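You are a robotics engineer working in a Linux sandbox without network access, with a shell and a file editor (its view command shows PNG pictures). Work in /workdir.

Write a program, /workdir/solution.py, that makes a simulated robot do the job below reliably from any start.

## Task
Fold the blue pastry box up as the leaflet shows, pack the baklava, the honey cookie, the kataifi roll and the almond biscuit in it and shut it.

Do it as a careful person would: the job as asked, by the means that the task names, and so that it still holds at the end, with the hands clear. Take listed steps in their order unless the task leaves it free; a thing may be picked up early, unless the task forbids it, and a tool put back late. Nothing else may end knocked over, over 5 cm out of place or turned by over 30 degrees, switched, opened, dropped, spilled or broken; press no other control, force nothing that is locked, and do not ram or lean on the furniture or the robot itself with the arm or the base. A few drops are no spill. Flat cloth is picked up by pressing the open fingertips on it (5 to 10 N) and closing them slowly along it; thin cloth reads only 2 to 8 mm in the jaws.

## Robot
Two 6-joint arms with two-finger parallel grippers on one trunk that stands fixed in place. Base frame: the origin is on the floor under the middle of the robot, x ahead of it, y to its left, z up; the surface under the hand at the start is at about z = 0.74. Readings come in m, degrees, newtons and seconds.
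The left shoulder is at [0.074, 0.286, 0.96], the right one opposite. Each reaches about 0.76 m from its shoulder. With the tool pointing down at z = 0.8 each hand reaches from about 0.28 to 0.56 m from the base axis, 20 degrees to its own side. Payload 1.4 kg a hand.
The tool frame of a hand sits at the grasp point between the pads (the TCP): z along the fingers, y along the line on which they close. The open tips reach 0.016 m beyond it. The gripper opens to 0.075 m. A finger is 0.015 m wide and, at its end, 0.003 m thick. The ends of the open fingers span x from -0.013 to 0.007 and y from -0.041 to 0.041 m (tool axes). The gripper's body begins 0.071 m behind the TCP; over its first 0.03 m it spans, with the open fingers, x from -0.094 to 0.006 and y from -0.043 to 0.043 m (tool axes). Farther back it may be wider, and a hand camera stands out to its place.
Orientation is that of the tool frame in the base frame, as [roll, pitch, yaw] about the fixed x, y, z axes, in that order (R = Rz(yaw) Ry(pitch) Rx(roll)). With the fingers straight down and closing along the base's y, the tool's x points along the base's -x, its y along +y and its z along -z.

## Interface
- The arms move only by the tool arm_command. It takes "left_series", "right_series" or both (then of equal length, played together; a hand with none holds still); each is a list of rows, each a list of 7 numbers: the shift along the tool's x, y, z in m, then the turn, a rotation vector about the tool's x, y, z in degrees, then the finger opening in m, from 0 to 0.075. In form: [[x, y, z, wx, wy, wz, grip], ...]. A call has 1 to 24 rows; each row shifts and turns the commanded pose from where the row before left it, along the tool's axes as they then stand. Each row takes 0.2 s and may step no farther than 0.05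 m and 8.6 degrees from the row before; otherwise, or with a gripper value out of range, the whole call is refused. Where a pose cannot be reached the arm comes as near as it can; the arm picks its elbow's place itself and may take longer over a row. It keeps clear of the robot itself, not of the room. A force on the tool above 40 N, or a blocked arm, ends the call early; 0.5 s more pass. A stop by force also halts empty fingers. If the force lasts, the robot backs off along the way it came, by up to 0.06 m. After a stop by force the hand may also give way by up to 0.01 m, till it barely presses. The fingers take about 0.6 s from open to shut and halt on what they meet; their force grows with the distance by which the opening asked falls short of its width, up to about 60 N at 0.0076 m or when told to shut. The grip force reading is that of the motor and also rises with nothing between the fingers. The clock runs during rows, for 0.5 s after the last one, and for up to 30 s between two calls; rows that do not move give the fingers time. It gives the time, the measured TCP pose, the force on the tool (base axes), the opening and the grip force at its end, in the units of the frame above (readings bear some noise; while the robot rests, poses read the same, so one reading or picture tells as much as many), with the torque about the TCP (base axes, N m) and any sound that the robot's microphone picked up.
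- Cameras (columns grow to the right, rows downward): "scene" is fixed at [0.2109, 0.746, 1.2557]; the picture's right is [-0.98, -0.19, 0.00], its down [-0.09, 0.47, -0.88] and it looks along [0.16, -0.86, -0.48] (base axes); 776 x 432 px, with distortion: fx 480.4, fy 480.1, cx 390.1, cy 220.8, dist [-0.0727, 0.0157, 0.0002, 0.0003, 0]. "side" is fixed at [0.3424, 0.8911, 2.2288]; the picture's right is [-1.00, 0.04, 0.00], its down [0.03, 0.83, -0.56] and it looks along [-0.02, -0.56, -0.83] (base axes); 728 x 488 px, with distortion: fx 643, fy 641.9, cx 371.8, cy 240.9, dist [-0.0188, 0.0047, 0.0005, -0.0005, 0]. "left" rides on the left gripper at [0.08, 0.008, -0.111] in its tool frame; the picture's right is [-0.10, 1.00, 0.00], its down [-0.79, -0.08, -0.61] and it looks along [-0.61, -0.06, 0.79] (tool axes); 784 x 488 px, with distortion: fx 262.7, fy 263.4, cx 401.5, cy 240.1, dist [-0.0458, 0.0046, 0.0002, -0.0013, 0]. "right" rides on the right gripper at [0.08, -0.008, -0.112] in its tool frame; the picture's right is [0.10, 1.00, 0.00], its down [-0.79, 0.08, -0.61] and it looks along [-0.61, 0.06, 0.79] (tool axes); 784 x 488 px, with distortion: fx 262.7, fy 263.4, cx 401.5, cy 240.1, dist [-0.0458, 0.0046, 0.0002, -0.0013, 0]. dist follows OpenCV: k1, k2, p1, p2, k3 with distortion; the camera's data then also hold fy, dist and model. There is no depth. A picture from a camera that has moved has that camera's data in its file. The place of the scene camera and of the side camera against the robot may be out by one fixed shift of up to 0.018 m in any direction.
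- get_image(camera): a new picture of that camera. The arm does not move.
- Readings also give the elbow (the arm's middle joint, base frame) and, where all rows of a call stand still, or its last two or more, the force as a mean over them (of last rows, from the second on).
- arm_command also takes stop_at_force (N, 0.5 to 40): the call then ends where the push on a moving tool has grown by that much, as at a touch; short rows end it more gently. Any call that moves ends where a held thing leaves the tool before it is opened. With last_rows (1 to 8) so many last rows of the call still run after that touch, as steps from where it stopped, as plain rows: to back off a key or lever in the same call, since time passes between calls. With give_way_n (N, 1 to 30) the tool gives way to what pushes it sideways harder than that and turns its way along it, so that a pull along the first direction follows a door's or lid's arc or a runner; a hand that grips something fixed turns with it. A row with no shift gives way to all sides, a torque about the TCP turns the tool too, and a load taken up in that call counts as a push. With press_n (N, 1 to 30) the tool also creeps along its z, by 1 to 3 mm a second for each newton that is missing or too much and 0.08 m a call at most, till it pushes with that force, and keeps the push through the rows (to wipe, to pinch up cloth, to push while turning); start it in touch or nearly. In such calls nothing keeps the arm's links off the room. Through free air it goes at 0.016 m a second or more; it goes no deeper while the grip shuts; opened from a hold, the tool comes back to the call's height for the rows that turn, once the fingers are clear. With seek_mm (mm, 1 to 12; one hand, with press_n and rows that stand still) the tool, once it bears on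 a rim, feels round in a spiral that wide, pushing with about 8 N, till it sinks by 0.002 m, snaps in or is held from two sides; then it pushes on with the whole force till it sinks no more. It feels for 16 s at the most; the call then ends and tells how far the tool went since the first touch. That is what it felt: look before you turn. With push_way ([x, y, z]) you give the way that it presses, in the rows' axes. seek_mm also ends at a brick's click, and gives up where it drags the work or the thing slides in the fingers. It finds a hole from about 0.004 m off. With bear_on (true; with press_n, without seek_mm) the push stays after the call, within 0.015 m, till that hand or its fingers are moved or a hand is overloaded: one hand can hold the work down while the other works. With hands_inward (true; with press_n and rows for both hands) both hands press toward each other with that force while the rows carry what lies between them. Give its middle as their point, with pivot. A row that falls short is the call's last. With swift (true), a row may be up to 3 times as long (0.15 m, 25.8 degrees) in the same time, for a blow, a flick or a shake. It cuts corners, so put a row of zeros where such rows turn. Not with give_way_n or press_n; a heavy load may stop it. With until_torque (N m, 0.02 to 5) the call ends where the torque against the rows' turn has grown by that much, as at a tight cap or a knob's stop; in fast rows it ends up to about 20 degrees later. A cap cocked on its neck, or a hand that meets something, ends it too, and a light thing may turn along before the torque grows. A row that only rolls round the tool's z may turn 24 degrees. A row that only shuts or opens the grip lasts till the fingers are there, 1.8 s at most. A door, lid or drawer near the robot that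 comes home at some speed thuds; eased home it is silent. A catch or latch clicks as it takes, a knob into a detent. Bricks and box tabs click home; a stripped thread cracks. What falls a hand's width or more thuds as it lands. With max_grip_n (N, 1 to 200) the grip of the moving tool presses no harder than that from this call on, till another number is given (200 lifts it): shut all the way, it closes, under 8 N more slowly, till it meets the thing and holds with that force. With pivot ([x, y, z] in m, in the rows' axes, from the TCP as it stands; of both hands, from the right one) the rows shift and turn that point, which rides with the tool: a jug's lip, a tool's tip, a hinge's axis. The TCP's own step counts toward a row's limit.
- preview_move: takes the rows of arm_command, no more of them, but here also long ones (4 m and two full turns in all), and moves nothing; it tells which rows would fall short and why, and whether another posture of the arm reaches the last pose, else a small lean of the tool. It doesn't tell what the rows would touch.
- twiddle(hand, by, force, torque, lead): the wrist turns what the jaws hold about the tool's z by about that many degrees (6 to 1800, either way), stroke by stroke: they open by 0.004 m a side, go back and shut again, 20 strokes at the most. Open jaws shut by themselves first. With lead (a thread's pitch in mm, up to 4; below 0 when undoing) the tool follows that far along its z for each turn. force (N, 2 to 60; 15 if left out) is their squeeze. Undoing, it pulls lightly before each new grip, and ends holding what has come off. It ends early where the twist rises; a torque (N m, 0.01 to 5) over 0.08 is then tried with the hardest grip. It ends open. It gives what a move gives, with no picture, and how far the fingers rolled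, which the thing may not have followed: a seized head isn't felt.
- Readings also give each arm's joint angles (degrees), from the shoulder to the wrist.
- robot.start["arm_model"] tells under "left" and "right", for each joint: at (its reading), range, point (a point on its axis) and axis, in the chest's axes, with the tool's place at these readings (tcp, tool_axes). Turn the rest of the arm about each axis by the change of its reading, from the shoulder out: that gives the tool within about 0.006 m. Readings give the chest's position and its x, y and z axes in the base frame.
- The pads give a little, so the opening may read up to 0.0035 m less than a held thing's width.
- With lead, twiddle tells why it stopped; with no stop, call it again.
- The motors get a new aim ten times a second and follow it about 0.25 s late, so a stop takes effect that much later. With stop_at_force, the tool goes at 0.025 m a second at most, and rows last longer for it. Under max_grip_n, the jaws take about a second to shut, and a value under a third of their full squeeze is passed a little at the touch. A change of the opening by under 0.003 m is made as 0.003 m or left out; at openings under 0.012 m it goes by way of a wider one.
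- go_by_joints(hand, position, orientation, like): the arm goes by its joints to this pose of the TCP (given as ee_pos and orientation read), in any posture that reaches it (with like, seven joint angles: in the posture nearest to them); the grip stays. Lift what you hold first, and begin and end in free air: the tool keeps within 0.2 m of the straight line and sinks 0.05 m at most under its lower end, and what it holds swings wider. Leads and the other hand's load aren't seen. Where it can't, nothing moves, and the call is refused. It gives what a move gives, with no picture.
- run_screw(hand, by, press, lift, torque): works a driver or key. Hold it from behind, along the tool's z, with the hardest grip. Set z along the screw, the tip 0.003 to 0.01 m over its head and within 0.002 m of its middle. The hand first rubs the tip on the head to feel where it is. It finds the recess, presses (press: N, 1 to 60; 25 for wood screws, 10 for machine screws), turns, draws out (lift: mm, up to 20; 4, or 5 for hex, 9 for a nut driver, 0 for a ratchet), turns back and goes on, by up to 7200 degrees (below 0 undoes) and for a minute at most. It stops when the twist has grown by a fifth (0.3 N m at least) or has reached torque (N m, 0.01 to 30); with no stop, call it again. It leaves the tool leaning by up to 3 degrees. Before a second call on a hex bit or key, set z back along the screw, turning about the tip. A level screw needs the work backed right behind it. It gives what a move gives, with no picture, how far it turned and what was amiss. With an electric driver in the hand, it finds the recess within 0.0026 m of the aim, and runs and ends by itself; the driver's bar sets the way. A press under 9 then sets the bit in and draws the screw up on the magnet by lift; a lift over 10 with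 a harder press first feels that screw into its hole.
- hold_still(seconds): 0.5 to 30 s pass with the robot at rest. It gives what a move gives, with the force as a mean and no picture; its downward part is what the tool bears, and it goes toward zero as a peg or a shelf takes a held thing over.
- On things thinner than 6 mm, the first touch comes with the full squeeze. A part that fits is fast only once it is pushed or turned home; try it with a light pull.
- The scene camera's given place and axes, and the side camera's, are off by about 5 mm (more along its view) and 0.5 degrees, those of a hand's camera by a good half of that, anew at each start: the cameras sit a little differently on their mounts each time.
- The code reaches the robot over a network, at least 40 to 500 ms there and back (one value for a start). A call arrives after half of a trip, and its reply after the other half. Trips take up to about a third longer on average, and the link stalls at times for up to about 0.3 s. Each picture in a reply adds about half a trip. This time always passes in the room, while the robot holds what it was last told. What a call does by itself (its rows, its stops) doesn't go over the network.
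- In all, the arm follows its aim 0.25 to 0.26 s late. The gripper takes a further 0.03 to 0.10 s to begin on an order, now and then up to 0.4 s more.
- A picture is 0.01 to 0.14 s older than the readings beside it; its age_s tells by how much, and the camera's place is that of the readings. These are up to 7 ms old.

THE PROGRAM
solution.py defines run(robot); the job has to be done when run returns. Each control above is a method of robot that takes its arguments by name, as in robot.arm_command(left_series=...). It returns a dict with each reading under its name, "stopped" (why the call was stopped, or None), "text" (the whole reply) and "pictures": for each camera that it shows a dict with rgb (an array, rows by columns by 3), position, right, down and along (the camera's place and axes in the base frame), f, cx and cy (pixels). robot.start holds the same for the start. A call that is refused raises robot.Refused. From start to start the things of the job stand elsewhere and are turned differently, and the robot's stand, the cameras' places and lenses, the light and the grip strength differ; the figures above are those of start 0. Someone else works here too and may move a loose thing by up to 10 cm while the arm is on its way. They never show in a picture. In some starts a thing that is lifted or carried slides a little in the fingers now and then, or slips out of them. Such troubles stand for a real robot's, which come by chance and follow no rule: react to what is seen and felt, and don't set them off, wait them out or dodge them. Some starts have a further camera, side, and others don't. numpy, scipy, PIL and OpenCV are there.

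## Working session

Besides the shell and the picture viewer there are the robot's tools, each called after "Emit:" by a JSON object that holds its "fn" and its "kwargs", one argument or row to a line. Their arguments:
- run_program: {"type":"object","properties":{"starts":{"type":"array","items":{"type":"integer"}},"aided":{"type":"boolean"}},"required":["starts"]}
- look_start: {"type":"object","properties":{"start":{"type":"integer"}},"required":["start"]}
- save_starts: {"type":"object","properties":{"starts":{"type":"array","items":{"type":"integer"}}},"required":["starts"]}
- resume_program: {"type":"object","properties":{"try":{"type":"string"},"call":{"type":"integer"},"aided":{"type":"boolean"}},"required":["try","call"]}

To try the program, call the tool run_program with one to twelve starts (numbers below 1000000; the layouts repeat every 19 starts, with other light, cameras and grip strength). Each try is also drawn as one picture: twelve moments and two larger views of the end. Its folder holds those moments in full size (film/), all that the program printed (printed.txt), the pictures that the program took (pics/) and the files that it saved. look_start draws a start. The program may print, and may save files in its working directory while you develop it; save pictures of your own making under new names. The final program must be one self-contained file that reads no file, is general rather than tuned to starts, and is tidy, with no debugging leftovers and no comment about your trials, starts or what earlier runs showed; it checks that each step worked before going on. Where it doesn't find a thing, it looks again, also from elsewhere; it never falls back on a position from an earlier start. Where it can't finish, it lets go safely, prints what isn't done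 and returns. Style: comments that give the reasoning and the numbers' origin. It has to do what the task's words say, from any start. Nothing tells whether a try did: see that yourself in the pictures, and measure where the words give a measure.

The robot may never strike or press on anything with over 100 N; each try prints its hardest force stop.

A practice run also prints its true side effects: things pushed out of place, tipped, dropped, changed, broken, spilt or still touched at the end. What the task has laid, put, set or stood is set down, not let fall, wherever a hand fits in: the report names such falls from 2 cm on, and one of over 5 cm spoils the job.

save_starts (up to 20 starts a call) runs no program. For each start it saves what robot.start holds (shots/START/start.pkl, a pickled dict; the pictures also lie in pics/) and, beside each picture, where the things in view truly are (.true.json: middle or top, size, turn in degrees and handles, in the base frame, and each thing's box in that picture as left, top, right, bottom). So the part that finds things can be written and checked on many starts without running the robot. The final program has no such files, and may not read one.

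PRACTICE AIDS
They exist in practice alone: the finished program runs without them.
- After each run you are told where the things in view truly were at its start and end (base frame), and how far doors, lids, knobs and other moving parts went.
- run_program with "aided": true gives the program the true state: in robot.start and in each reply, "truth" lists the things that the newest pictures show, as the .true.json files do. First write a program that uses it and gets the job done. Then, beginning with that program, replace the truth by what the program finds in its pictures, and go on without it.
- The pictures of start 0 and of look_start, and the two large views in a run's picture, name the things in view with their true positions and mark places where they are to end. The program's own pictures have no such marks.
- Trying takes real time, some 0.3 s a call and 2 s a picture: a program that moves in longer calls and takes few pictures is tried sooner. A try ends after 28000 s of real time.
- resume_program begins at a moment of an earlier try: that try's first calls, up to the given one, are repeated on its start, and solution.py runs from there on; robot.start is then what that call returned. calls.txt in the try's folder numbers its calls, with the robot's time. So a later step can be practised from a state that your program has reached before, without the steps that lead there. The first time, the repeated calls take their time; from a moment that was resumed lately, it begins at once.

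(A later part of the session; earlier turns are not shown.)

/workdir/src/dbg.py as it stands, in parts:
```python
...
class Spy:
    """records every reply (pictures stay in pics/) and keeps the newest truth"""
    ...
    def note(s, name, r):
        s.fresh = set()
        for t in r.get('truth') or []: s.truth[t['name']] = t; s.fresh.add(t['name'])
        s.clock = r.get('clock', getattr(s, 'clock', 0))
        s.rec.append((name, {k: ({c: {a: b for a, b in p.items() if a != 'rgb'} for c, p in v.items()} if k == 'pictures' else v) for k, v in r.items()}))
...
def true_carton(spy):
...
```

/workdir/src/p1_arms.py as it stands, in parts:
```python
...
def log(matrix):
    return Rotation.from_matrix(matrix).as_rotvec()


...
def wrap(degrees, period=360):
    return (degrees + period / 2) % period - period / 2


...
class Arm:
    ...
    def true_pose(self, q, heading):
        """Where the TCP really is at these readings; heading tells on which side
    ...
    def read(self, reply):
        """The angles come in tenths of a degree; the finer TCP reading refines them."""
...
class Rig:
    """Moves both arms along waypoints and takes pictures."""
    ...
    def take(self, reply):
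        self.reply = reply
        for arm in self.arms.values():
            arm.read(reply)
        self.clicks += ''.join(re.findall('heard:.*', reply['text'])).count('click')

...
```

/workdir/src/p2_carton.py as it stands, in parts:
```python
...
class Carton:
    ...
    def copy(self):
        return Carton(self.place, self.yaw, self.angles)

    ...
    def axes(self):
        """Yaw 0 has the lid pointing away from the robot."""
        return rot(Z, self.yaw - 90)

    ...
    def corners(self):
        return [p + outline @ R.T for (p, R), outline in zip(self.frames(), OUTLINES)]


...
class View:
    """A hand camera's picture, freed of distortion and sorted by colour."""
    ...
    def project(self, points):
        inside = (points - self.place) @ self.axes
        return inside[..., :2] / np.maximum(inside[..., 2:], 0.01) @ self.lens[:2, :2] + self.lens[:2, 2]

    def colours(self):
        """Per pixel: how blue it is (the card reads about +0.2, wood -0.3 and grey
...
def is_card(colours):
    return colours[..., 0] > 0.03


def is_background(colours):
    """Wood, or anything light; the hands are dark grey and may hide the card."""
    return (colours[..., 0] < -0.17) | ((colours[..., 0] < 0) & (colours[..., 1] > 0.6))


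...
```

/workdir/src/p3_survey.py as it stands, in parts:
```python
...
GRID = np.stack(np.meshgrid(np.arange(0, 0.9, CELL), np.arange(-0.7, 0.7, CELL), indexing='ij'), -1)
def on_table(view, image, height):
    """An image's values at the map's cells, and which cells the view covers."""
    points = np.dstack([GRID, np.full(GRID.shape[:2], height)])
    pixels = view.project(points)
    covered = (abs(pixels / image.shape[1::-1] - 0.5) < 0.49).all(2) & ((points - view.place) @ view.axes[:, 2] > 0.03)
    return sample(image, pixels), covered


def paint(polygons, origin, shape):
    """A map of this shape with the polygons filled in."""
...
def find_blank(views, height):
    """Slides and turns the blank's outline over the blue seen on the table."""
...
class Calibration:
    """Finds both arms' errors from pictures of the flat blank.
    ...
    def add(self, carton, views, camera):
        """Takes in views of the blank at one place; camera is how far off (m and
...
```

```bash
cd /workdir; for d in $(ls -d runs/*|tail -6); do echo $d; cat $d/log.txt; ls $d/pics | wc -l; done; cat src/t0.py
```

```text
runs/076_start1
Traceback (most recent call last):
  File "solution.py", line 755, in run
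    rig.move(*[base_way(a,p,rot(Z,-90)@R) for a in A]); near+=[View(spy,a) for a in A]
    ~~~~~~~~^^^^^^^^^^^^^^^^^^^^^^^^^^^^^^^^^^^^^^^^^^
  File "solution.py", line 297, in move
    done += self.play(paths, done, count, options)
            ~~~~~~~~~^^^^^^^^^^^^^^^^^^^^^^^^^^^^^
  File "solution.py", line 321, in play
    return self.resume(paths, index) - first
           ~~~~~~~~~~~^^^^^^^^^^^^^^
  File "solution.py", line 334, in resume
    raise Trouble('a move was stopped')
<run_path>.Trouble: a move was stopped

44
runs/076_start12
Traceback (most recent call last):
  File "solution.py", line 755, in run
    rig.move(*[base_way(a,p,rot(Z,-90)@R) for a in A]); near+=[View(spy,a) for a in A]
    ~~~~~~~~^^^^^^^^^^^^^^^^^^^^^^^^^^^^^^^^^^^^^^^^^^
  File "solution.py", line 297, in move
    done += self.play(paths, done, count, options)
            ~~~~~~~~~^^^^^^^^^^^^^^^^^^^^^^^^^^^^^
  File "solution.py", line 321, in play
    return self.resume(paths, index) - first
           ~~~~~~~~~~~^^^^^^^^^^^^^^
  File "solution.py", line 334, in resume
    raise Trouble('a move was stopped')
<run_path>.Trouble: a move was stopped

44
runs/076_start13
Traceback (most recent call last):
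  File "solution.py", line 755, in run
    rig.move(*[base_way(a,p,rot(Z,-90)@R) for a in A]); near+=[View(spy,a) for a in A]
    ~~~~~~~~^^^^^^^^^^^^^^^^^^^^^^^^^^^^^^^^^^^^^^^^^^
  File "solution.py", line 297, in move
    done += self.play(paths, done, count, options)
            ~~~~~~~~~^^^^^^^^^^^^^^^^^^^^^^^^^^^^^
  File "solution.py", line 321, in play
    return self.resume(paths, index) - first
           ~~~~~~~~~~~^^^^^^^^^^^^^^
  File "solution.py", line 334, in resume
    raise Trouble('a move was stopped')
<run_path>.Trouble: a move was stopped

44
runs/076_start3
Traceback (most recent call last):
  File "solution.py", line 755, in run
    rig.move(*[base_way(a,p,rot(Z,-90)@R) for a in A]); near+=[View(spy,a) for a in A]
    ~~~~~~~~^^^^^^^^^^^^^^^^^^^^^^^^^^^^^^^^^^^^^^^^^^
  File "solution.py", line 297, in move
    done += self.play(paths, done, count, options)
            ~~~~~~~~~^^^^^^^^^^^^^^^^^^^^^^^^^^^^^
  File "solution.py", line 321, in play
    return self.resume(paths, index) - first
           ~~~~~~~~~~~^^^^^^^^^^^^^^
  File "solution.py", line 334, in resume
    raise Trouble('a move was stopped')
<run_path>.Trouble: a move was stopped

44
runs/076_start4
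Traceback (most recent call last):
  File "solution.py", line 755, in run
    rig.move(*[base_way(a,p,rot(Z,-90)@R) for a in A]); near+=[View(spy,a) for a in A]
    ~~~~~~~~^^^^^^^^^^^^^^^^^^^^^^^^^^^^^^^^^^^^^^^^^^
  File "solution.py", line 297, in move
    done += self.play(paths, done, count, options)
            ~~~~~~~~~^^^^^^^^^^^^^^^^^^^^^^^^^^^^^
  File "solution.py", line 321, in play
    return self.resume(paths, index) - first
           ~~~~~~~~~~~^^^^^^^^^^^^^^
  File "solution.py", line 334, in resume
    raise Trouble('a move was stopped')
<run_path>.Trouble: a move was stopped

44
runs/076_start6
Traceback (most recent call last):
  File "solution.py", line 755, in run
    rig.move(*[base_way(a,p,rot(Z,-90)@R) for a in A]); near+=[View(spy,a) for a in A]
    ~~~~~~~~^^^^^^^^^^^^^^^^^^^^^^^^^^^^^^^^^^^^^^^^^^
  File "solution.py", line 297, in move
    done += self.play(paths, done, count, options)
            ~~~~~~~~~^^^^^^^^^^^^^^^^^^^^^^^^^^^^^
  File "solution.py", line 321, in play
    return self.resume(paths, index) - first
           ~~~~~~~~~~~^^^^^^^^^^^^^^
  File "solution.py", line 334, in resume
    raise Trouble('a move was stopped')
<run_path>.Trouble: a move was stopped

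44
import os,sys,importlib.util; os.makedirs('/tmp/dry',exist_ok=True); os.chdir('/tmp/dry')
exec(open('/workdir/solution.py').read())
st=pickle.load(open('/workdir/shots/18/start.pkl','rb'))
class R: start=st
for run_,n in(('003_start18',18),('003_start5',5)):
    R.start=pickle.load(open('/workdir/shots/%d/start.pkl'%n,'rb')); rig=Rig(R); views=[]
    for tag,h,r,l in pickle.load(open(f'/workdir/runs/{run_}/log.pkl','rb')):
        if tag=='move':
            for a in rig.arms.values(): a.read(r)
            continue
        R.get_image=lambda camera:r; views.append(View(R,rig.arms[1 if h=='right' else -1]))
    t0=time.process_time(); c=find_blank(views[::4],0.74); print(c.place,c.yaw,time.process_time()-t0); cal=Calibration(rig.arms)
    f=cal.add(c,views[::4],(0.02,4)); print(len(f),len(views[::4]),c.place,c.yaw,time.process_time()-t0)
    f=cal.add(c,[v for i,v in enumerate(views) if i%4]+f,(0.006,1.2)); print(len(f),c.place,c.yaw,time.process_time()-t0)
    E=np.array([np.r_[(c.place+c.axes@p-v.place)*1e3,np.degrees(log(c.axes@a@v.axes.T))] for v,c,p,a,w in cal.sights]); print(np.median(abs(E),0),abs(E).max(0))
    for a in rig.arms.values(): print(np.round(a.errors*1e3,1))
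print(np.round(pickle.load(open('/workdir/dev/par18.pkl','rb'))['right']*1e3,1))
for a in rig.arms.values(): print([trace(a,[base_way(a,p,tool(*y)) for p,y in OVER]+[base_way(a,p,rot(Z,-90)@y) for p,y in NEAR[:i]])[2] for i in range(9)])
```

```bash
cd /workdir/runs && for d in 076_*; do python3 - <<E
import pickle
r=pickle.load(open('$d/rec.pkl','rb'))
print('$d',len(r),r[-1][1]['stopped'], r[-1][1]['text'][:300])
E
done; ls 076_start4 076_start4/film
```

```text
076_start1 29 stopped in row 4 (left hand): the arm was blocked (arm near the other arm); the commanded pose is now the measured one clock: 19.3
left_ee_pos: [0.4228, 0.1083, 0.8481]
left_orientation: [169.5, 29.0, 169.1]
left_contact_force: [2.3, -1.9, 0.4]
left_ft_torque: [0.04, 0.07, -0.02]
left_gripper_width: 0.075
left_gripper_force: 0.1
left_joint angles: [34.0, 24.8, 0.0, 107.1, 25.0, 110.7, 21.5]
left_elbow: [0.1679, 0.22
076_start12 29 stopped in row 4 (left hand): the arm was blocked (arm near the other arm); the commanded pose is now the measured one clock: 26.8
left_ee_pos: [0.4222, 0.1075, 0.8477]
left_orientation: [169.8, 28.8, 169.2]
left_contact_force: [2.4, -2.1, -0.4]
left_ft_torque: [0.06, 0.04, 0.01]
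left_gripper_width: 0.0749
left_gripper_force: 0.0
left_joint angles: [34.0, 24.8, 0.0, 107.1, 25.0, 110.5, 21.6]
left_elbow: [0.168, 0.22
076_start13 29 stopped in row 4 (left hand): the arm was blocked (arm near the other arm); the commanded pose is now the measured one clock: 18.7
left_ee_pos: [0.4224, 0.1089, 0.8484]
left_orientation: [168.7, 27.6, 168.2]
left_contact_force: [2.1, -1.2, -0.1]
left_ft_torque: [0.06, 0.04, -0.01]
left_gripper_width: 0.075
left_gripper_force: 0.1
left_joint angles: [34.0, 25.6, 0.0, 105.5, 27.2, 110.7, 21.0]
left_elbow: [0.1711, 0.2
076_start3 29 stopped in row 4 (left hand): the arm was blocked (arm near the other arm); the commanded pose is now the measured one clock: 22.5
left_ee_pos: [0.4215, 0.1081, 0.8488]
left_orientation: [169.0, 27.9, 168.5]
left_contact_force: [2.4, -1.9, 0.0]
left_ft_torque: [0.02, 0.06, 0.0]
left_gripper_width: 0.0749
left_gripper_force: 0.1
left_joint angles: [34.1, 25.4, 0.0, 105.9, 26.7, 110.7, 21.3]
left_elbow: [0.17, 0.2249,
076_start4 29 stopped in row 4 (left hand): the arm was blocked (arm near the other arm); the commanded pose is now the measured one clock: 19.1
left_ee_pos: [0.4218, 0.1091, 0.8489]
left_orientation: [169.3, 28.3, 168.8]
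left_contact_force: [2.1, -1.8, 0.1]
left_ft_torque: [0.04, 0.04, 0.03]
left_gripper_width: 0.0749
left_gripper_force: 0.1
left_joint angles: [34.0, 25.0, 0.0, 106.4, 26.2, 110.6, 21.3]
left_elbow: [0.1692, 0.22
076_start6 29 stopped in row 4 (left hand): the arm was blocked (arm near the other arm); the commanded pose is now the measured one clock: 23.6
left_ee_pos: [0.4232, 0.1081, 0.8491]
left_orientation: [170.3, 30.1, 169.8]
left_contact_force: [2.7, -2.0, -0.4]
left_ft_torque: [0.07, 0.0, 0.0]
left_gripper_width: 0.0749
left_gripper_force: 0.1
left_joint angles: [33.9, 24.1, 0.0, 108.3, 23.4, 110.7, 21.9]
left_elbow: [0.1659, 0.229
076_start4:
calls.txt
film
film.png
log.txt
pics
printed.txt
rec.pkl
solution.py

076_start4/film:
00_0s.png
01_0s.png
02_6s.png
03_6s.png
04_6s.png
05_12s.png
06_12s.png
07_18s.png
08_18s.png
09_18s.png
10_19s.png
11_19s.png
```

```bash
cd /workdir && cat dev/dry2.py && ls runs/076_start4/pics | head -8 && cat runs/076_start4/pics/001_*.json | head -c 900; cat dev/geo.py | head -40
```

```text
"""dry run of ../solution.py on a robot that follows its commands exactly"""
import sys,os,json,importlib.util
from geo import *
class Fake:
    def __init__(s,n):
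        s.start=pickle.load(open('/workdir/shots/%d/start.pkl'%n,'rb')); s.start['truth']=json.load(open('/workdir/shots/%d/pics/000_side.true.json'%n))['things']; s.st=dict(s.start)
    def arm_command(s,**k): return s.st|{'text':'','stopped':None}
    def get_image(s,camera): return s.st|{'pictures':{}}
    def hold_still(s,seconds): TT[0]+=seconds; return s.st
TT=[0]
spec=importlib.util.spec_from_file_location('sol','/workdir/solution.py'); m=importlib.util.module_from_spec(spec); spec.loader.exec_module(m)
os.makedirs('/tmp/dry',exist_ok=True); os.chdir('/tmp/dry')
if hasattr(m,'where'): m.where=lambda d,*a:None
orig=m.Rig1.play; I=np.eye(3); Z=np.zeros(3)
SLAB=[(Cvx(cbox((-0.1,-0.45,0.7),(0.152,0.45,0.85)),'slab',0.02),Z,I)]
def dishes(box): return [(DISH[k],box[0],box[1]) for k in(0,1)]
DISH=[Cvx(cbox((k*0.225,-0.15,0),(k*0.45,0.2,0.034)),'dish',0.03) for k in(1,-1)]
SHOW=sys.argv[1].split(',') if len(sys.argv)>1 else []; IM=[]
def play(s,paths,tag='',**k):
    w={h:s.arm[h].w for h in HANDS}; n=max(map(len,paths.values())); q={h:s.arm[h].qd for h in HANDS}; TT[0]+=n*0.2+0.7
    res={}; ang=dict(s.ang)
    def note(key,v,lim):
        if v[0]<lim: res[key]=min(res.get(key,(9,)),(*v,i))
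    for i in range(n):
        for h in paths:
            w[h]=paths[h][min(i,len(paths[h])-1)]; ang.update(getattr(w[h],'ang',None) or {}); q[h]=s.arm[h].true_ik(w[h].tcp(),w[h].R,q[h])[0]
        if i%2 and i<n-1: continue
        G={h:handw(w[h])+armgeo(s.arm[h],q[h]) for h in HANDS}; note('hands',dist(*G.values()),0.03); BG=boxgeo(ang,s.box)
        for h in HANDS:
            lo=low(G[h]); note('low'+h[0],(lo[0]-0.74,lo[1]),0.012)
            if h in paths: note('slab'+h[0],dist([g for g in G[h] if g[0].name not in('cam','upper','stalk')],SLAB),0.028); note('slabcam'+h[0],dist([g for g in G[h] if g[0].name=='cam'],SLAB),0.006); note('marg'+h[0],(s.arm[h].kin.margin(q[h]).min()/1e3,),0.006)
            note('dish'+h[0],dist(G[h],dishes(s.box)),0.006)
            for b in BG: note(h[0]+':'+b[0].name,dist([g for g in G[h] if not g[0].name.endswith('_0')],[b]),0.002)
    s.ang=ang
    if tag in SHOW: IM.append(np.hstack([render([((255,160,90),BG),((90,200,90),G['left']),((120,120,230),G['right'])],s.box[1]@e,s.B(0,0,0.07),(420,340),0.5) for e in((0.3,-1,0.5),(1,0,0.05),(0,-0.01,1))]))
    try: orig(s,paths,tag=tag,**k)
    finally:
        if any(np.linalg.norm(a.w.F)>2 for a in s.arm.values()): note('cmd',dist(*[hand(*a.cmd,a.w.g)+armgeo(a,a.kin.ik(*a.cmd,a.qd)[0]) for a in s.arm.values()]),0.035)
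        if res and not getattr(m,'QUIET',0): print(tag,'(%d):'%n,*['%s %.0f %s;'%(k,v[0]*1e3,' '.join(str(x) for x in v[1:] if x!=k.split(':')[-1]).replace('finger','f')) for k,v in res.items()])
m.Rig1.play=play
m.DRY=True; m.run(Fake(18)); os.system('grep UNREACH log.txt'); print('dry run over, %.0f s'%TT[0])
if IM: cv2.imwrite('/workdir/v/a.png',np.vstack(IM))
000_left.json
000_left.png
000_right.json
000_right.png
000_scene.json
000_scene.png
000_side.json
000_side.png
from core1 import *
from scipy.spatial import ConvexHull
class Cvx:
    def __init__(s,V,name,d=0.004):
        V=np.array(V,float); h=ConvexHull(V); s.V=V; s.name=name; s.tri=h.simplices; s.eq=h.equations
        E=np.unique(np.round(h.equations,6),axis=0); s.N=E[:,:3]; s.D=E[:,3]; P=[V]
        for t in h.simplices:
            for i in range(3):
                a,b=V[t[i]],V[t[(i+1)%3]]; n=int(np.linalg.norm(b-a)/d)
                if n>1: P.append(a+(b-a)*(np.arange(1,n)/n)[:,None])
        P=np.vstack(P); s.P=P[np.unique(np.round(P/d*2),axis=0,return_index=True)[1]]; s.c=V.mean(0); s.r=np.linalg.norm(V-s.c,axis=1).max()
    def sd(s,P): return (P@s.N.T+s.D).max(1)
def cbox(a,b): return [[x,y,z] for x in(a[0],b[0]) for y in (a[1],b[1]) for z in (a[2],b[2])]
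def ccyl(a,b,r,n=10):
    a=np.array(a,float);b=np.array(b,float);d=(b-a)/np.linalg.norm(b-a);u=np.cross(d,[0.3,0.9,0.1]);u/=np.linalg.norm(u);v=np.cross(d,u)
    return [c+r*(np.cos(t)*u+np.sin(t)*v) for c in(a,b) for t in np.arange(n)*2*np.pi/n]
SEC=[(0.016,-0.003,0.006,0.0028),(0.0,-0.018,0.007,0.005),(-0.02,-0.037,0.008,0.009),(-0.04,-0.06,0.008,0.018),(-0.053,-0.093,0.008,0.024),(-0.068,-0.093,0.008,0.024)]
FING={sg:[Cvx([[x,sg*y,z] for z,x0,x1,t in SEC[i:i+2] for x in(x0,x1) for y in(0,t)],'finger%d_%d'%(sg,i),0.002 if i<2 else 0.004) for i in range(5)] for sg in(-1,1)}
BODY=[Cvx(cbox((-0.093,-0.046,-0.089),(0.008,0.046,-0.062)),'body',0.006),Cvx(ccyl((-0.044,0,-0.089),(-0.044,0,-0.215),0.031),'motor',0.01),Cvx(cbox((-0.096,-0.015,-0.11),(-0.07,0.015,-0.089)),'lump',0.008),
      Cvx(cbox((-0.015,-0.012,-0.13),(0.08,0.012,-0.119)),'stalk',0.008),Cvx(cbox((0.07,-0.022,-0.14),(0.107,0.022,-0.103)),'cam',0.006)]
def hand(p,R,g):
    return [(c,p+R@[0,sg*g/2,0],R) for sg in(-1,1) for c in FING[sg]]+[(c,p,R) for c in BODY]
def handw(w): return hand(w.tcp(),w.R,w.g)
def armgeo(a,q):
    p,R,P,A=a.kin.fk(q,True); pt,Rt=a.true_fk(q); P=P+(pt-p); I=np.eye(3); z=np.zeros(3)
    w=pt+Rt@[-0.044,0,-0.19]
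    return [(Cvx(ccyl(P[1],P[2],0.04,6),'upper',0.02),z,I),(Cvx(ccyl(P[2],P[3],0.04,6),'fore',0.02),z,I),(Cvx(ccyl(P[3],P[4],0.036,6),'l4',0.02),z,I),(Cvx(ccyl(P[4],w,0.036,6),'l5',0.02),z,I)]
def dist(A,B):
    best=(0.05,'','')
    for a,pa,Ra in A:
        for b,pb,Rb in B:
            if np.linalg.norm(pa+Ra@a.c-pb-Rb@b.c)-a.r-b.r>best[0]: continue
            d=min(b.sd((pa+a.P@Ra.T-pb)@Rb).min(),a.sd((pb+b.P@Rb.T-pa)@Ra).min())
            if d<best[0]: best=(d,a.name,b.name)
    return best
def low(A,skip='finger'): return min(((p+c.V@R.T)[:,2].min(),c.name) for c,p,R in A if not (skip and c.name.startswith(skip)))
# panels: name -> parent, hinge point, axis, polygon (flat coordinates)
def mk_panels():
    P={'floor':(None,(0,0),(1,0),[(-.1005,-.0535),(.1005,-.0535),(.1005,.0535),(-.1005,.0535)]),
       'fw':('floor',(0,-.0535),(-1,0),[(-.0983,-.0535),(.0983,-.0535),(.0983,-.1031),(-.0983,-.1031)]),cat: 'runs/076_start4/pics/001_*.json': No such file or directory
```

```bash
cd /workdir && ls runs/076_start4/pics | tr '\n' ' '; sed -n 40,100p dev/geo.py; cat runs/076_start4/calls.txt | head -5
```

```text
000_left.json 000_left.png 000_right.json 000_right.png 000_scene.json 000_scene.png 000_side.json 000_side.png 002_right.json 002_right.png 003_left.json 003_left.png 005_right.json 005_right.png 006_left.json 006_left.png 009_right.json 009_right.png 010_left.json 010_left.png 012_right.json 012_right.png 013_left.json 013_left.png 015_right.json 015_right.png 016_left.json 016_left.png 019_right.json 019_right.png 020_left.json 020_left.png 022_right.json 022_right.png 023_left.json 023_left.png 025_right.json 025_right.png 026_left.json 026_left.png 029_right.json 029_right.png 030_left.json 030_left.png        'fw':('floor',(0,-.0535),(-1,0),[(-.0983,-.0535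),(.0983,-.0535),(.0983,-.1031),(-.0983,-.1031)]),
       'bw':('floor',(0,.0535),(1,0),[(-.0983,.0535),(.0983,.0535),(.0983,.1034),(-.0983,.1034)]),
       'l':('bw',(0,.1034),(1,0),[(-.0925,.1034),(.0925,.1034),(.0925,.2079),(-.0925,.2079)]),
       'tf':('l',(0,.2079),(1,0),[(s*u,v) for s in(1,-1) for u,v in[(.088,.2079),(.0876,.2348),(.082,.2458),(.0709,.2522)]])}
    for n,s in(('r',1),('l',-1)):
        m=lambda L:[(s*u,v) for u,v in L]; ax=(0,-s)
        P[n+'ow']=('floor',(s*.1005,0),ax,m([(.1005,-.054),(.1508,-.054),(.1508,.054),(.1005,.054)]))
        P[n+'wt']=(n+'ow',(s*.1508,0),ax,m([(.1508,-.052),(.1556,-.052),(.1556,.052),(.1508,.052)]))
        P[n+'iw']=(n+'wt',(s*.1556,0),ax,m([(.1556,-.0513),(.2041,-.048),(.2041,.048),(.1556,.0513)]))
        ear=[(.0983,.0555),(.1473,.058),(.1473,.086),(.1223,.1002),(.0983,.1016)]
        P[n+'fe']=('fw',(s*.0983,0),ax,m([(u,-v) for u,v in ear])); P[n+'be']=('bw',(s*.0983,0),ax,m(ear))
        P[n+'lw']=('l',(s*.0925,0),ax,m([(.0925,.1055),(.1008,.1073),(.1115,.1148),(.1212,.1268),(.1339,.1509),(.1337,.1888),(.0925,.2034)]))
    return P
PAN=mk_panels(); PC={k:Cvx([[u,v,z] for u,v in x[3] for z in(-0.0008,0.0008)],k) for k,x in PAN.items()}
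def panel_frames(ang,box):
    F={}
    for k,(par,o,ax,_) in PAN.items():
        if par is None: F[k]=(box[0]+[0,0,0.0008],box[1]); continue
        p,R=F[par]; o=np.r_[o,0]; Rl=rodr(np.radians(ang.get(k,0))*np.r_[ax,0.]); F[k]=(p+R@(o-Rl@o),R@Rl)
    return F
def boxgeo(ang,box,only=None): return [(PC[k],p,R) for k,(p,R) in panel_frames(ang,box).items() if only is None or k in only]
def render(items,eye,at,size=(500,420),span=0.5):
    eye=np.array(eye,float); z=-eye/np.linalg.norm(eye); x=np.cross(z,[1e-3,0,1]); x/=np.linalg.norm(x); y=np.cross(z,x); C=np.array([x,y,z]); sc=size[0]/span
    im=np.full((size[1],size[0],3),255,np.uint8); Z=np.full((size[1],size[0]),9.); XX,YY=np.meshgrid(np.arange(size[0]),np.arange(size[1]))
    for col,A in items:
        for c,p,R in A:
            V=(p+c.V@R.T-at)@C.T*sc+[size[0]/2,size[1]/2,0]
            for t,e in zip(c.tri,c.eq):
                n=C@R@e[:3]
                if n[2]>-1e-3: continue
                m=np.zeros(im.shape[:2],np.uint8); cv2.fillConvexPoly(m,np.round(V[t,:2]).astype(np.int32),1); j,i=np.nonzero(m)
                d=np.clip(V[t[0],2]-((i-V[t[0],0])*n[0]+(j-V[t[0],1])*n[1])/n[2],V[t,2].min(),V[t,2].max())/sc; k=d<Z[j,i]
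                Z[j[k],i[k]]=d[k]; im[j[k],i[k]]=np.array(col)*(0.45+0.55*abs(n@[0.35,0.55,0.76]))
    return im
if __name__=='__main__':
    box=(np.array([0.408,-0.043,0.74]),rot('z',-97)); B=lambda *x:box[0]+box[1]@x; T=lambda *x:box[1]@rot('z',90)@tool(*x)
    for ul,pl,ur,pr in((-0.025,40,0.028,30),(-0.05,40,0.028,30),(-0.04,42,0.028,40),(-0.06,40,0.028,30)):
        L=handw(W(B(ul,0.02,0.005),T(-90,pl),0.055)); 
        print(ul,pl,ur,pr,[dist(L,handw(W(B(ur,v,z),T(90,pr,r),0.075,1))) for v,z,r in((-0.108,0.003,-4),(-0.05,0.04,0),(-0.016,0.004,0))],low(L))
    Rr=handw(W(B(0.028,-0.108,0.003),T(90,30,-4),0.075,1))
    it=[((255,160,90),boxgeo({'fw':30,'riw':50,'l':30,'rlw':60,'lfe':60},box)),((90,200,90),L),((120,120,230),Rr)]
    cv2.imwrite('../v/a.png',np.hstack([render(it,e,B(0,0,0.05)) for e in((-1,0.3,0.6),(0,-1,0.4),(0,0,1))]))
1 1.2 s arm_command
2 1.2 s get_image
3 1.3 s get_image
4 3.8 s arm_command
5 3.8 s get_image
```

```bash
cd /workdir/src && cat > off.py <<'E'
"""offline helpers: replay the pictures of a run"""
import os,sys,glob,json; os.makedirs('/tmp/dry',exist_ok=True); os.chdir('/tmp/dry')
exec(''.join(open(f).read() for f in sorted(glob.glob('/workdir/src/p[0-9]_*.py'))+['/workdir/src/dbg.py']))
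from PIL import Image
def load(run):
    d=glob.glob('/workdir/runs/%s*'%run)[0]; rec=pickle.load(open(d+'/rec.pkl','rb'))
    class R: start=rec[0][1]
    rig=Rig(R); views=[]; spy=Spy(R)
    for i,(name,r) in enumerate(rec[1:],1):
        spy.note(name,r)
        if name=='get_image':
            cam=list(r['pictures'])[0]
            if cam not in('left','right'): continue
            r['pictures'][cam]['rgb']=np.array(Image.open(d+'/pics/%03d_%s.png'%(i,cam)).convert('RGB'))
            R.get_image=lambda camera:r; views.append(View(R,rig.arms[1 if cam=='right' else -1])); views[-1].n=i
        elif 'left_ee_pos' in r: rig.take(r)
    return rig,views,spy
def save(im,name='a'): Image.fromarray(np.clip(im,0,255).astype(np.uint8)).save('/workdir/v/%s.png'%name)
def tile(ims,n): ims=list(ims); ims+=[ims[0]*0]*(-len(ims)%n); return np.vstack([np.hstack(ims[i:i+n]) for i in range(0,len(ims),n)])
def up(m): return m[::-1,::-1]
E
cat > t1.py <<'E'
exec(open('/workdir/src/off.py').read())
ims=[]
for n in (4,6,13,3,1,12):
    rig,views,spy=load('076_start%d'%n if n!=1 else '076_start1/'); t0=time.process_time(); T=true_carton(spy)
    c=find_blank(views[:10],0.74); cal=Calibration(rig.arms); p0=c.place.copy(),c.yaw
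    f=cal.add(c,views[:10],(0.02,4)); f2=cal.add(c,f+views[10:],(0.006,1.2))
    E=np.array([np.r_[(c.place+c.axes@p-v.place)*1e3,np.degrees(log(c.axes@a@v.axes.T))] for v,c,p,a,w in cal.sights])
    print(n,'first',np.round((p0[0]-T.place)*1e3),round(wrap(p0[1]-T.yaw),1),'fail',[views.index(v) for v in f],[views.index(v) for v in f2],np.round((c.place-T.place)*1e3,1),round(wrap(c.yaw-T.yaw),2),np.round(np.median(abs(E),0),2),np.round(abs(E).max(0),1),round(time.process_time()-t0,1))
    S=np.zeros(GRID.shape[:2]+(3,)); W=np.zeros(GRID.shape[:2])
    for v in views[:10]:
        im,cov=on_table(v,v.rgb,0.74); w=cov/np.linalg.norm(GRID-v.place[:2],axis=2).clip(0.1)**6*(im.astype(int).sum(2)>110); S+=im*w[...,None]; W+=w
    ims.append(cv2.resize(up(S/(W[...,None]+1e-9)),None,fx=2,fy=2))
    if n==4: save(tile([v.rgb[::2,::2] for v in views],4),'b')
save(tile(ims,3))
E
python3 t1.py
```

```text
Traceback (most recent call last):
  File "/workdir/src/t1.py", line 4, in <module>
    rig,views,spy=load('076_start%d'%n if n!=1 else '076_start1/'); t0=time.process_time(); T=true_carton(spy)
                  ~~~~^^^^^^^^^^^^^^^^^^^^^^^^^^^^^^^^^^^^^^^^^^^^
  File "<string>", line 14, in load
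FileNotFoundError: [Errno 2] No such file or directory: '/workdir/runs/076_start4/pics/008_right.png'
```

```bash
cd /workdir/src && python3 - <<'E'
s=open('off.py').read()
s=s.replace("rig=Rig(R); views=[]; spy=Spy(R)","rig=Rig(R); views=[]; spy=Spy(R); fs={c:[f for f in sorted(glob.glob(d+'/pics/*_%s.png'%c)) if '/000_' not in f] for c in('left','right')}")
s=s.replace("Image.open(d+'/pics/%03d_%s.png'%(i,cam))","Image.open(fs[cam].pop(0))")
open('off.py','w').write(s)
E
python3 t1.py
```

```text
4 first [ -6. -15.   0.] -2.9 fail [] [] [-7.1  7.8  1.2] 1.93 [0.38 0.36 0.64 0.11 0.08 0.06] [5.  5.1 4.6 0.4 1.  0.2] 1.4
6 first [-13.  -1.   0.] 1.8 fail [6, 8] [6, 8, 16] [-3.8  2.   1.2] 0.32 [0.65 0.74 0.31 0.12 0.11 0.13] [3.6 2.  1.7 0.3 0.6 0.4] 1.5
13 first [-14.   3.   0.] 1.0 fail [] [] [-1.   0.8  0.2] -0.06 [0.36 0.17 0.31 0.03 0.05 0.08] [0.7 0.8 1.1 0.1 0.3 0.4] 1.4
3 first [ -4. -15.   0.] 0.4 fail [] [] [0.2 6.6 0.8] 0.78 [0.28 0.41 0.21 0.05 0.07 0.05] [1.  1.4 2.1 0.2 0.3 0.3] 1.4Traceback (most recent call last):
  File "/workdir/src/t1.py", line 4, in <module>
    rig,views,spy=load('076_start%d'%n if n!=1 else '076_start1/'); t0=time.process_time(); T=true_carton(spy)
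                  ~~~~^^^^^^^^^^^^^^^^^^^^^^^^^^^^^^^^^^^^^^^^^^^^
  File "<string>", line 6, in load
NotADirectoryError: [Errno 20] Not a directory: '/workdir/runs/076_start1/log.txt/rec.pkl'
```

```bash
cd /workdir/src && sed -i "s|d=glob.glob('/workdir/runs/%s\*'%run)\[0\]|d='/workdir/runs/'+run|" off.py && sed -i "s|load('076_start%d'%n if n!=1 else '076_start1/')|load('076_start%d'%n)|" t1.py && python3 t1.py | tail -2
```

```text
1 first [ -5. -16.   0.] 1.3 fail [] [16] [-6.2  4.5  0.4] -0.25 [0.51 0.39 0.42 0.1  0.09 0.09] [3.8 1.6 3.6 0.2 0.4 0.5] 1.4
12 first [-10. -12.   0.] -3.2 fail [7] [7, 17] [-11.5   2.3   1.6] 0.53 [0.41 0.35 0.7  0.05 0.07 0.07] [2.2 3.  2.9 0.3 0.5 0.4] 1.4
```

View /workdir/v/a.png

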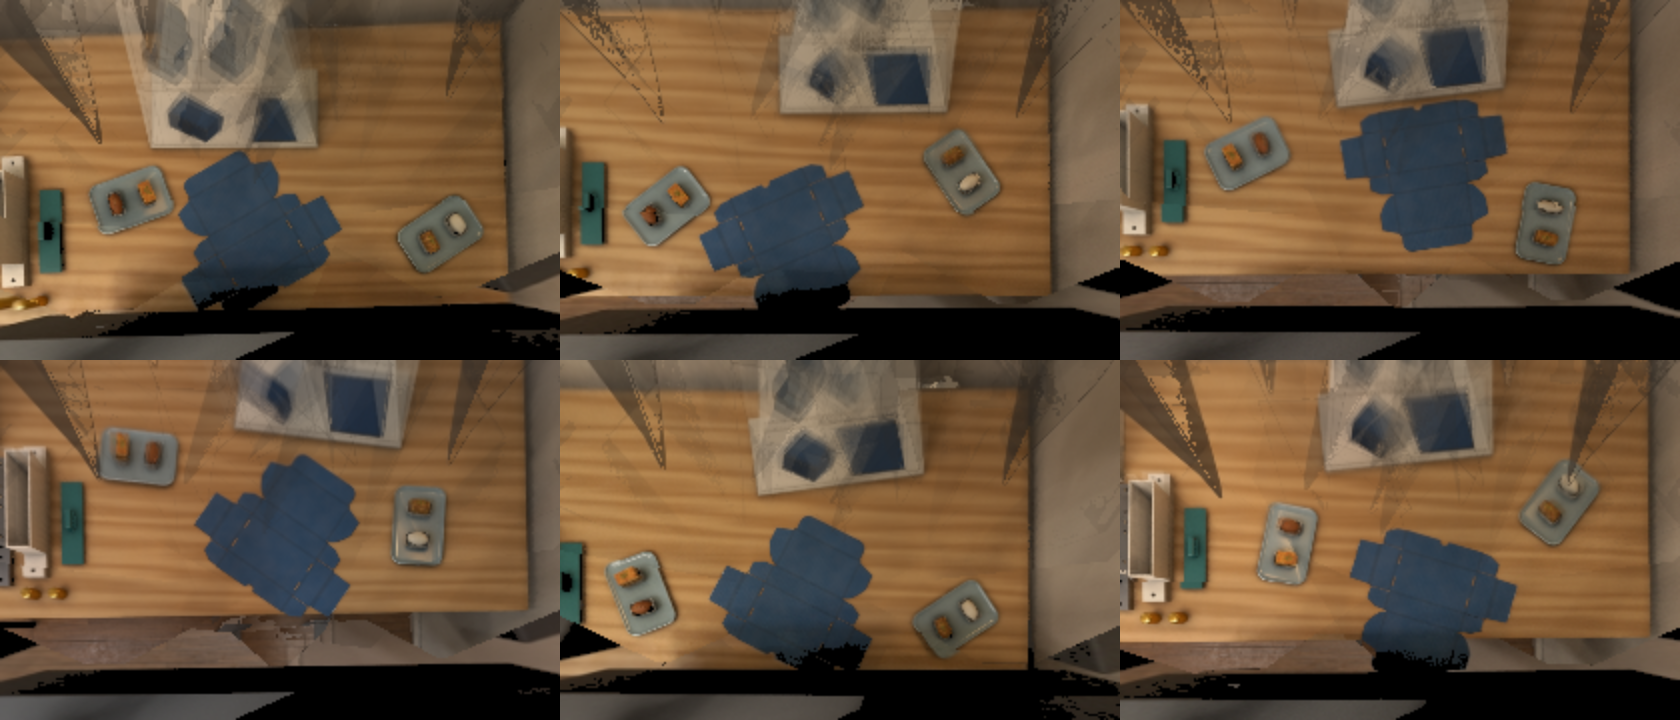

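View /workdir/v/b.png

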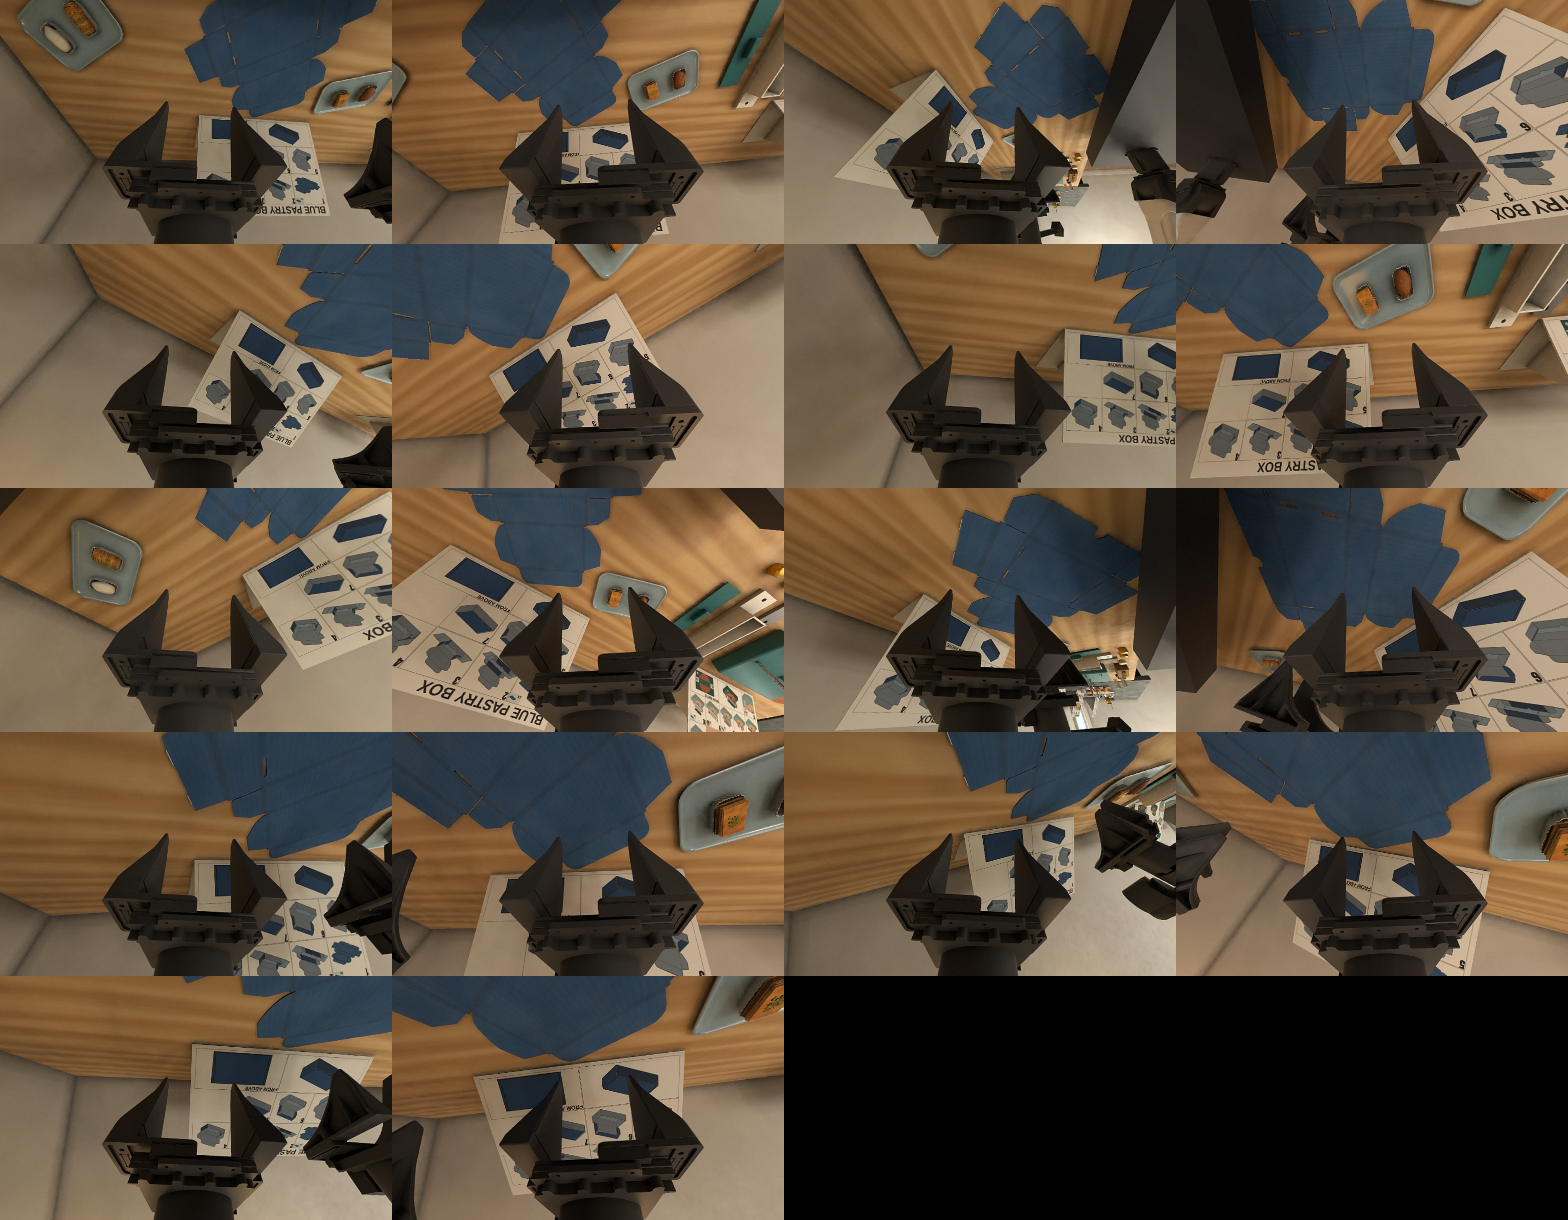

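```bash
cd /workdir/src && grep -n "def here" -A6 ../dev/core2.py; grep -n "def way" -A8 ../dev/core2.py; cat > t2.py <<'E'
exec(open('/workdir/src/off.py').read())
ims=[]; out={1:[],-1:[]}
for n in (4,6,13,3,1,12):
    rig,views,spy=load('076_start%d'%n)
    c=find_blank(views[:10],0.74); cal=Calibration(rig.arms)
    f=cal.add(c,views[:10],(0.02,4)); f2=cal.add(c,f+views[10:],(0.006,1.2))
    for a in rig.arms.values():
        vs=[v for v in views if v.arm is a]; m=np.max([v.rgb for v in vs],0); v=vs[0]
        p,R=a.true_pose(v.q,v.heading); row=[]
        for sg in(-1,1):
            tip=np.array([0.004,sg*0.0385,0.016]); px=v.project(p+R@tip)
            ins=(tip-a.mount[0])@a.mount[1]; pn=ins[:2]/ins[2]@v.lens[:2,:2]+v.lens[:2,2]
            x0,y0=np.round(pn).astype(int); w=cv2.resize(m[y0-14:y0+14,x0-14:x0+14],None,fx=5,fy=5,interpolation=cv2.INTER_CUBIC)
            g=w[...,0].astype(float); th=(np.percentile(g,10)+np.percentile(g,70))/2; j,i=np.nonzero(g<th); k=j<j.min()+8; obs=np.array([i[k].mean(),j.min()])/5-0.4+[x0-14,y0-14]
            for q,col in((px,(0,255,0)),(pn,(255,0,0)),(obs,(0,0,255))): cv2.circle(w,tuple(np.round((q-[x0-14,y0-14]+0.4)*5).astype(int).tolist()),2,col,-1)
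            ims.append(w); row+=[*(obs-px),*(obs-pn)]
        out[a.side].append(row)
for s in out: A=np.array(out[s])[:,[0,1,4,5,2,3,6,7]]; print(np.round(A,1)); print(np.round(A.mean(0),1),np.round(A.std(0),1))
save(tile(ims,8))
E
python3 t2.py
```

```text
25:    def here(s,side,d=(0,0,0),F=(0,0,0),g=None,n=1):
26-        w=s.arm[SIDE[side]].w; m=MIR if side<0 else np.eye(3)
27-        w=w.but(p=w.p+s.box[1]@m@np.array(d,float),F=s.box[1]@m@np.array(F,float),g=g); w.n=n; return w
28-    def keep(s,name):
29-        s.say('KEEP',name,s.n)
30-        pickle.dump(({k:v for k,v in s.__dict__.items() if k not in('r','f','log','last','arm')},{h:{k:v for k,v in a.__dict__.items() if k not in('kin','w')}|{'w':a.w.__dict__} for h,a in s.arm.items()}),open('ck_%s.pkl'%name,'wb'))
31-    def restore(s,run,name):
11:    def way(s,side,uvz,ypr,g=0,sg=0,F=(0,0,0),off=None,n=1,ang=None):
12-        R=T0(*ypr) if len(np.shape(ypr))==1 else ypr; p=np.array(uvz,float); F=np.array(F,float)
13-        if side<0: R=MIR@R@FLIP; p=MIR@p; F=MIR@F; sg=-sg
14-        w=W(s.B(*p),s.box[1]@R,g,sg,s.box[1]@F,off); w.n=n; w.ang=ang; return w
15-    def path(s,h,ws,step=0.045,turn=8):
16-        out=[]; w=s.arm[h].w
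17-        for x in ws:
18-            seg=between(w,x,step,turn)
19-            if len(seg)<getattr(x,'n',1): seg=between(w,x,n=x.n)
[[-3.4 -2.2  0.2 -2.   0.1 -1.8 -0.3 -1.9]
 [-1.9 -3.5  3.  -2.6 -7.9 -6.6  1.3 -5.4]
 [-2.2 -3.6  1.5 -3.  -2.  -2.5  3.7 -2. ]
 [-1.2 -3.8  2.9 -2.9 -0.2  1.3  6.5  2.1]
 [-1.3 -2.9  2.1 -2.  -2.1 -7.4 -1.2 -6.6]
 [-1.7 -2.8  2.2 -2.6 -1.9 -3.6  3.1 -3.6]]
[-2.  -3.1  2.  -2.5 -2.3 -3.4  2.2 -2.9] [0.7 0.5 0.9 0.4 2.6 2.9 2.6 2.8]
[[ -1.1  -2.5   2.8  -2.6  -1.   -5.8   5.   -5.9]
 [ -1.1  -1.2   3.7  -2.2  -7.1   0.7   2.4  -0.6]
 [ -2.4  -1.4   2.1  -2.4 -12.2  -6.4  -3.4  -8. ]
 [ -1.3  -2.    2.2  -2.3   3.8   1.    4.8   1. ]
 [ -0.5  -3.2   3.5  -2.8  -0.9   3.2   2.3   3.8]
 [ -1.4  -2.    2.7  -2.2  -5.4  -4.5   2.   -4.9]]
[-1.3 -2.1  2.9 -2.4 -3.8 -1.9  2.2 -2.4] [0.6 0.7 0.6 0.2 5.1 3.7 2.8 4.1]
```

View /workdir/v/a.png

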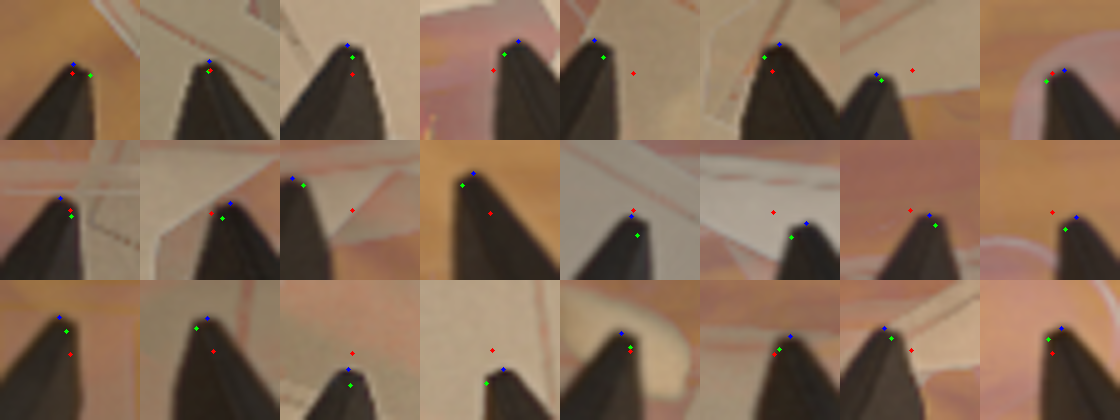

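```bash
cd /workdir/src && cat > t3.py <<'E'
exec(open('/workdir/src/off.py').read())
ims=[]
for n in (4,6,13,3,1,12):
    rig,views,spy=load('076_start%d'%n)
    c=find_blank(views[:10],0.74); cal=Calibration(rig.arms)
    f=cal.add(c,views[:10],(0.02,4)); f2=cal.add(c,f+views[10:],(0.006,1.2))
    bare=seen=0
    for v in views[:10]:
        col=v.colours(); rgb=cv2.GaussianBlur(v.rgb.astype(np.float32),(0,0),0.7); wood=np.median(col[...,0][col[...,0]<-0.18])
        cc,cov=on_table(v,col,0.74); isw=(cc[...,0]<0.75*wood)
        bare=bare+cov*isw; seen=seen+cov*(isw|is_card(cc)|is_background(cc))
    print(n,round(wood,2))
    blank=cv2.dilate(paint(c.corners(),0*GRID[0,0]+GRID[0,0],GRID.shape[:2]),np.ones((5,5)))>0
    free=(bare>0.3*seen)|blank; free=ndimage.binary_opening(free,np.ones((3,3)))
    lab=ndimage.label(free)[0]; free=lab==np.bincount(lab[blank]).argmax()
    hull=np.zeros(free.shape,np.uint8); cv2.fillConvexPoly(hull,cv2.convexHull(np.argwhere(free)[:,::-1].astype(np.int32)),1)
    th=ndimage.binary_opening((hull>0)&~free,np.ones((5,5)))
    im=np.dstack([255*bare/np.maximum(seen,1),th*255,(seen==0)*255+hull*60]); ims.append(cv2.resize(up(im).astype(np.float32),None,fx=1.5,fy=1.5))
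save(tile(ims,3))
E
python3 t3.py
```

```text
4 -0.24
6 -0.24
13 -0.24
3 -0.24
1 -0.25
12 -0.25
```

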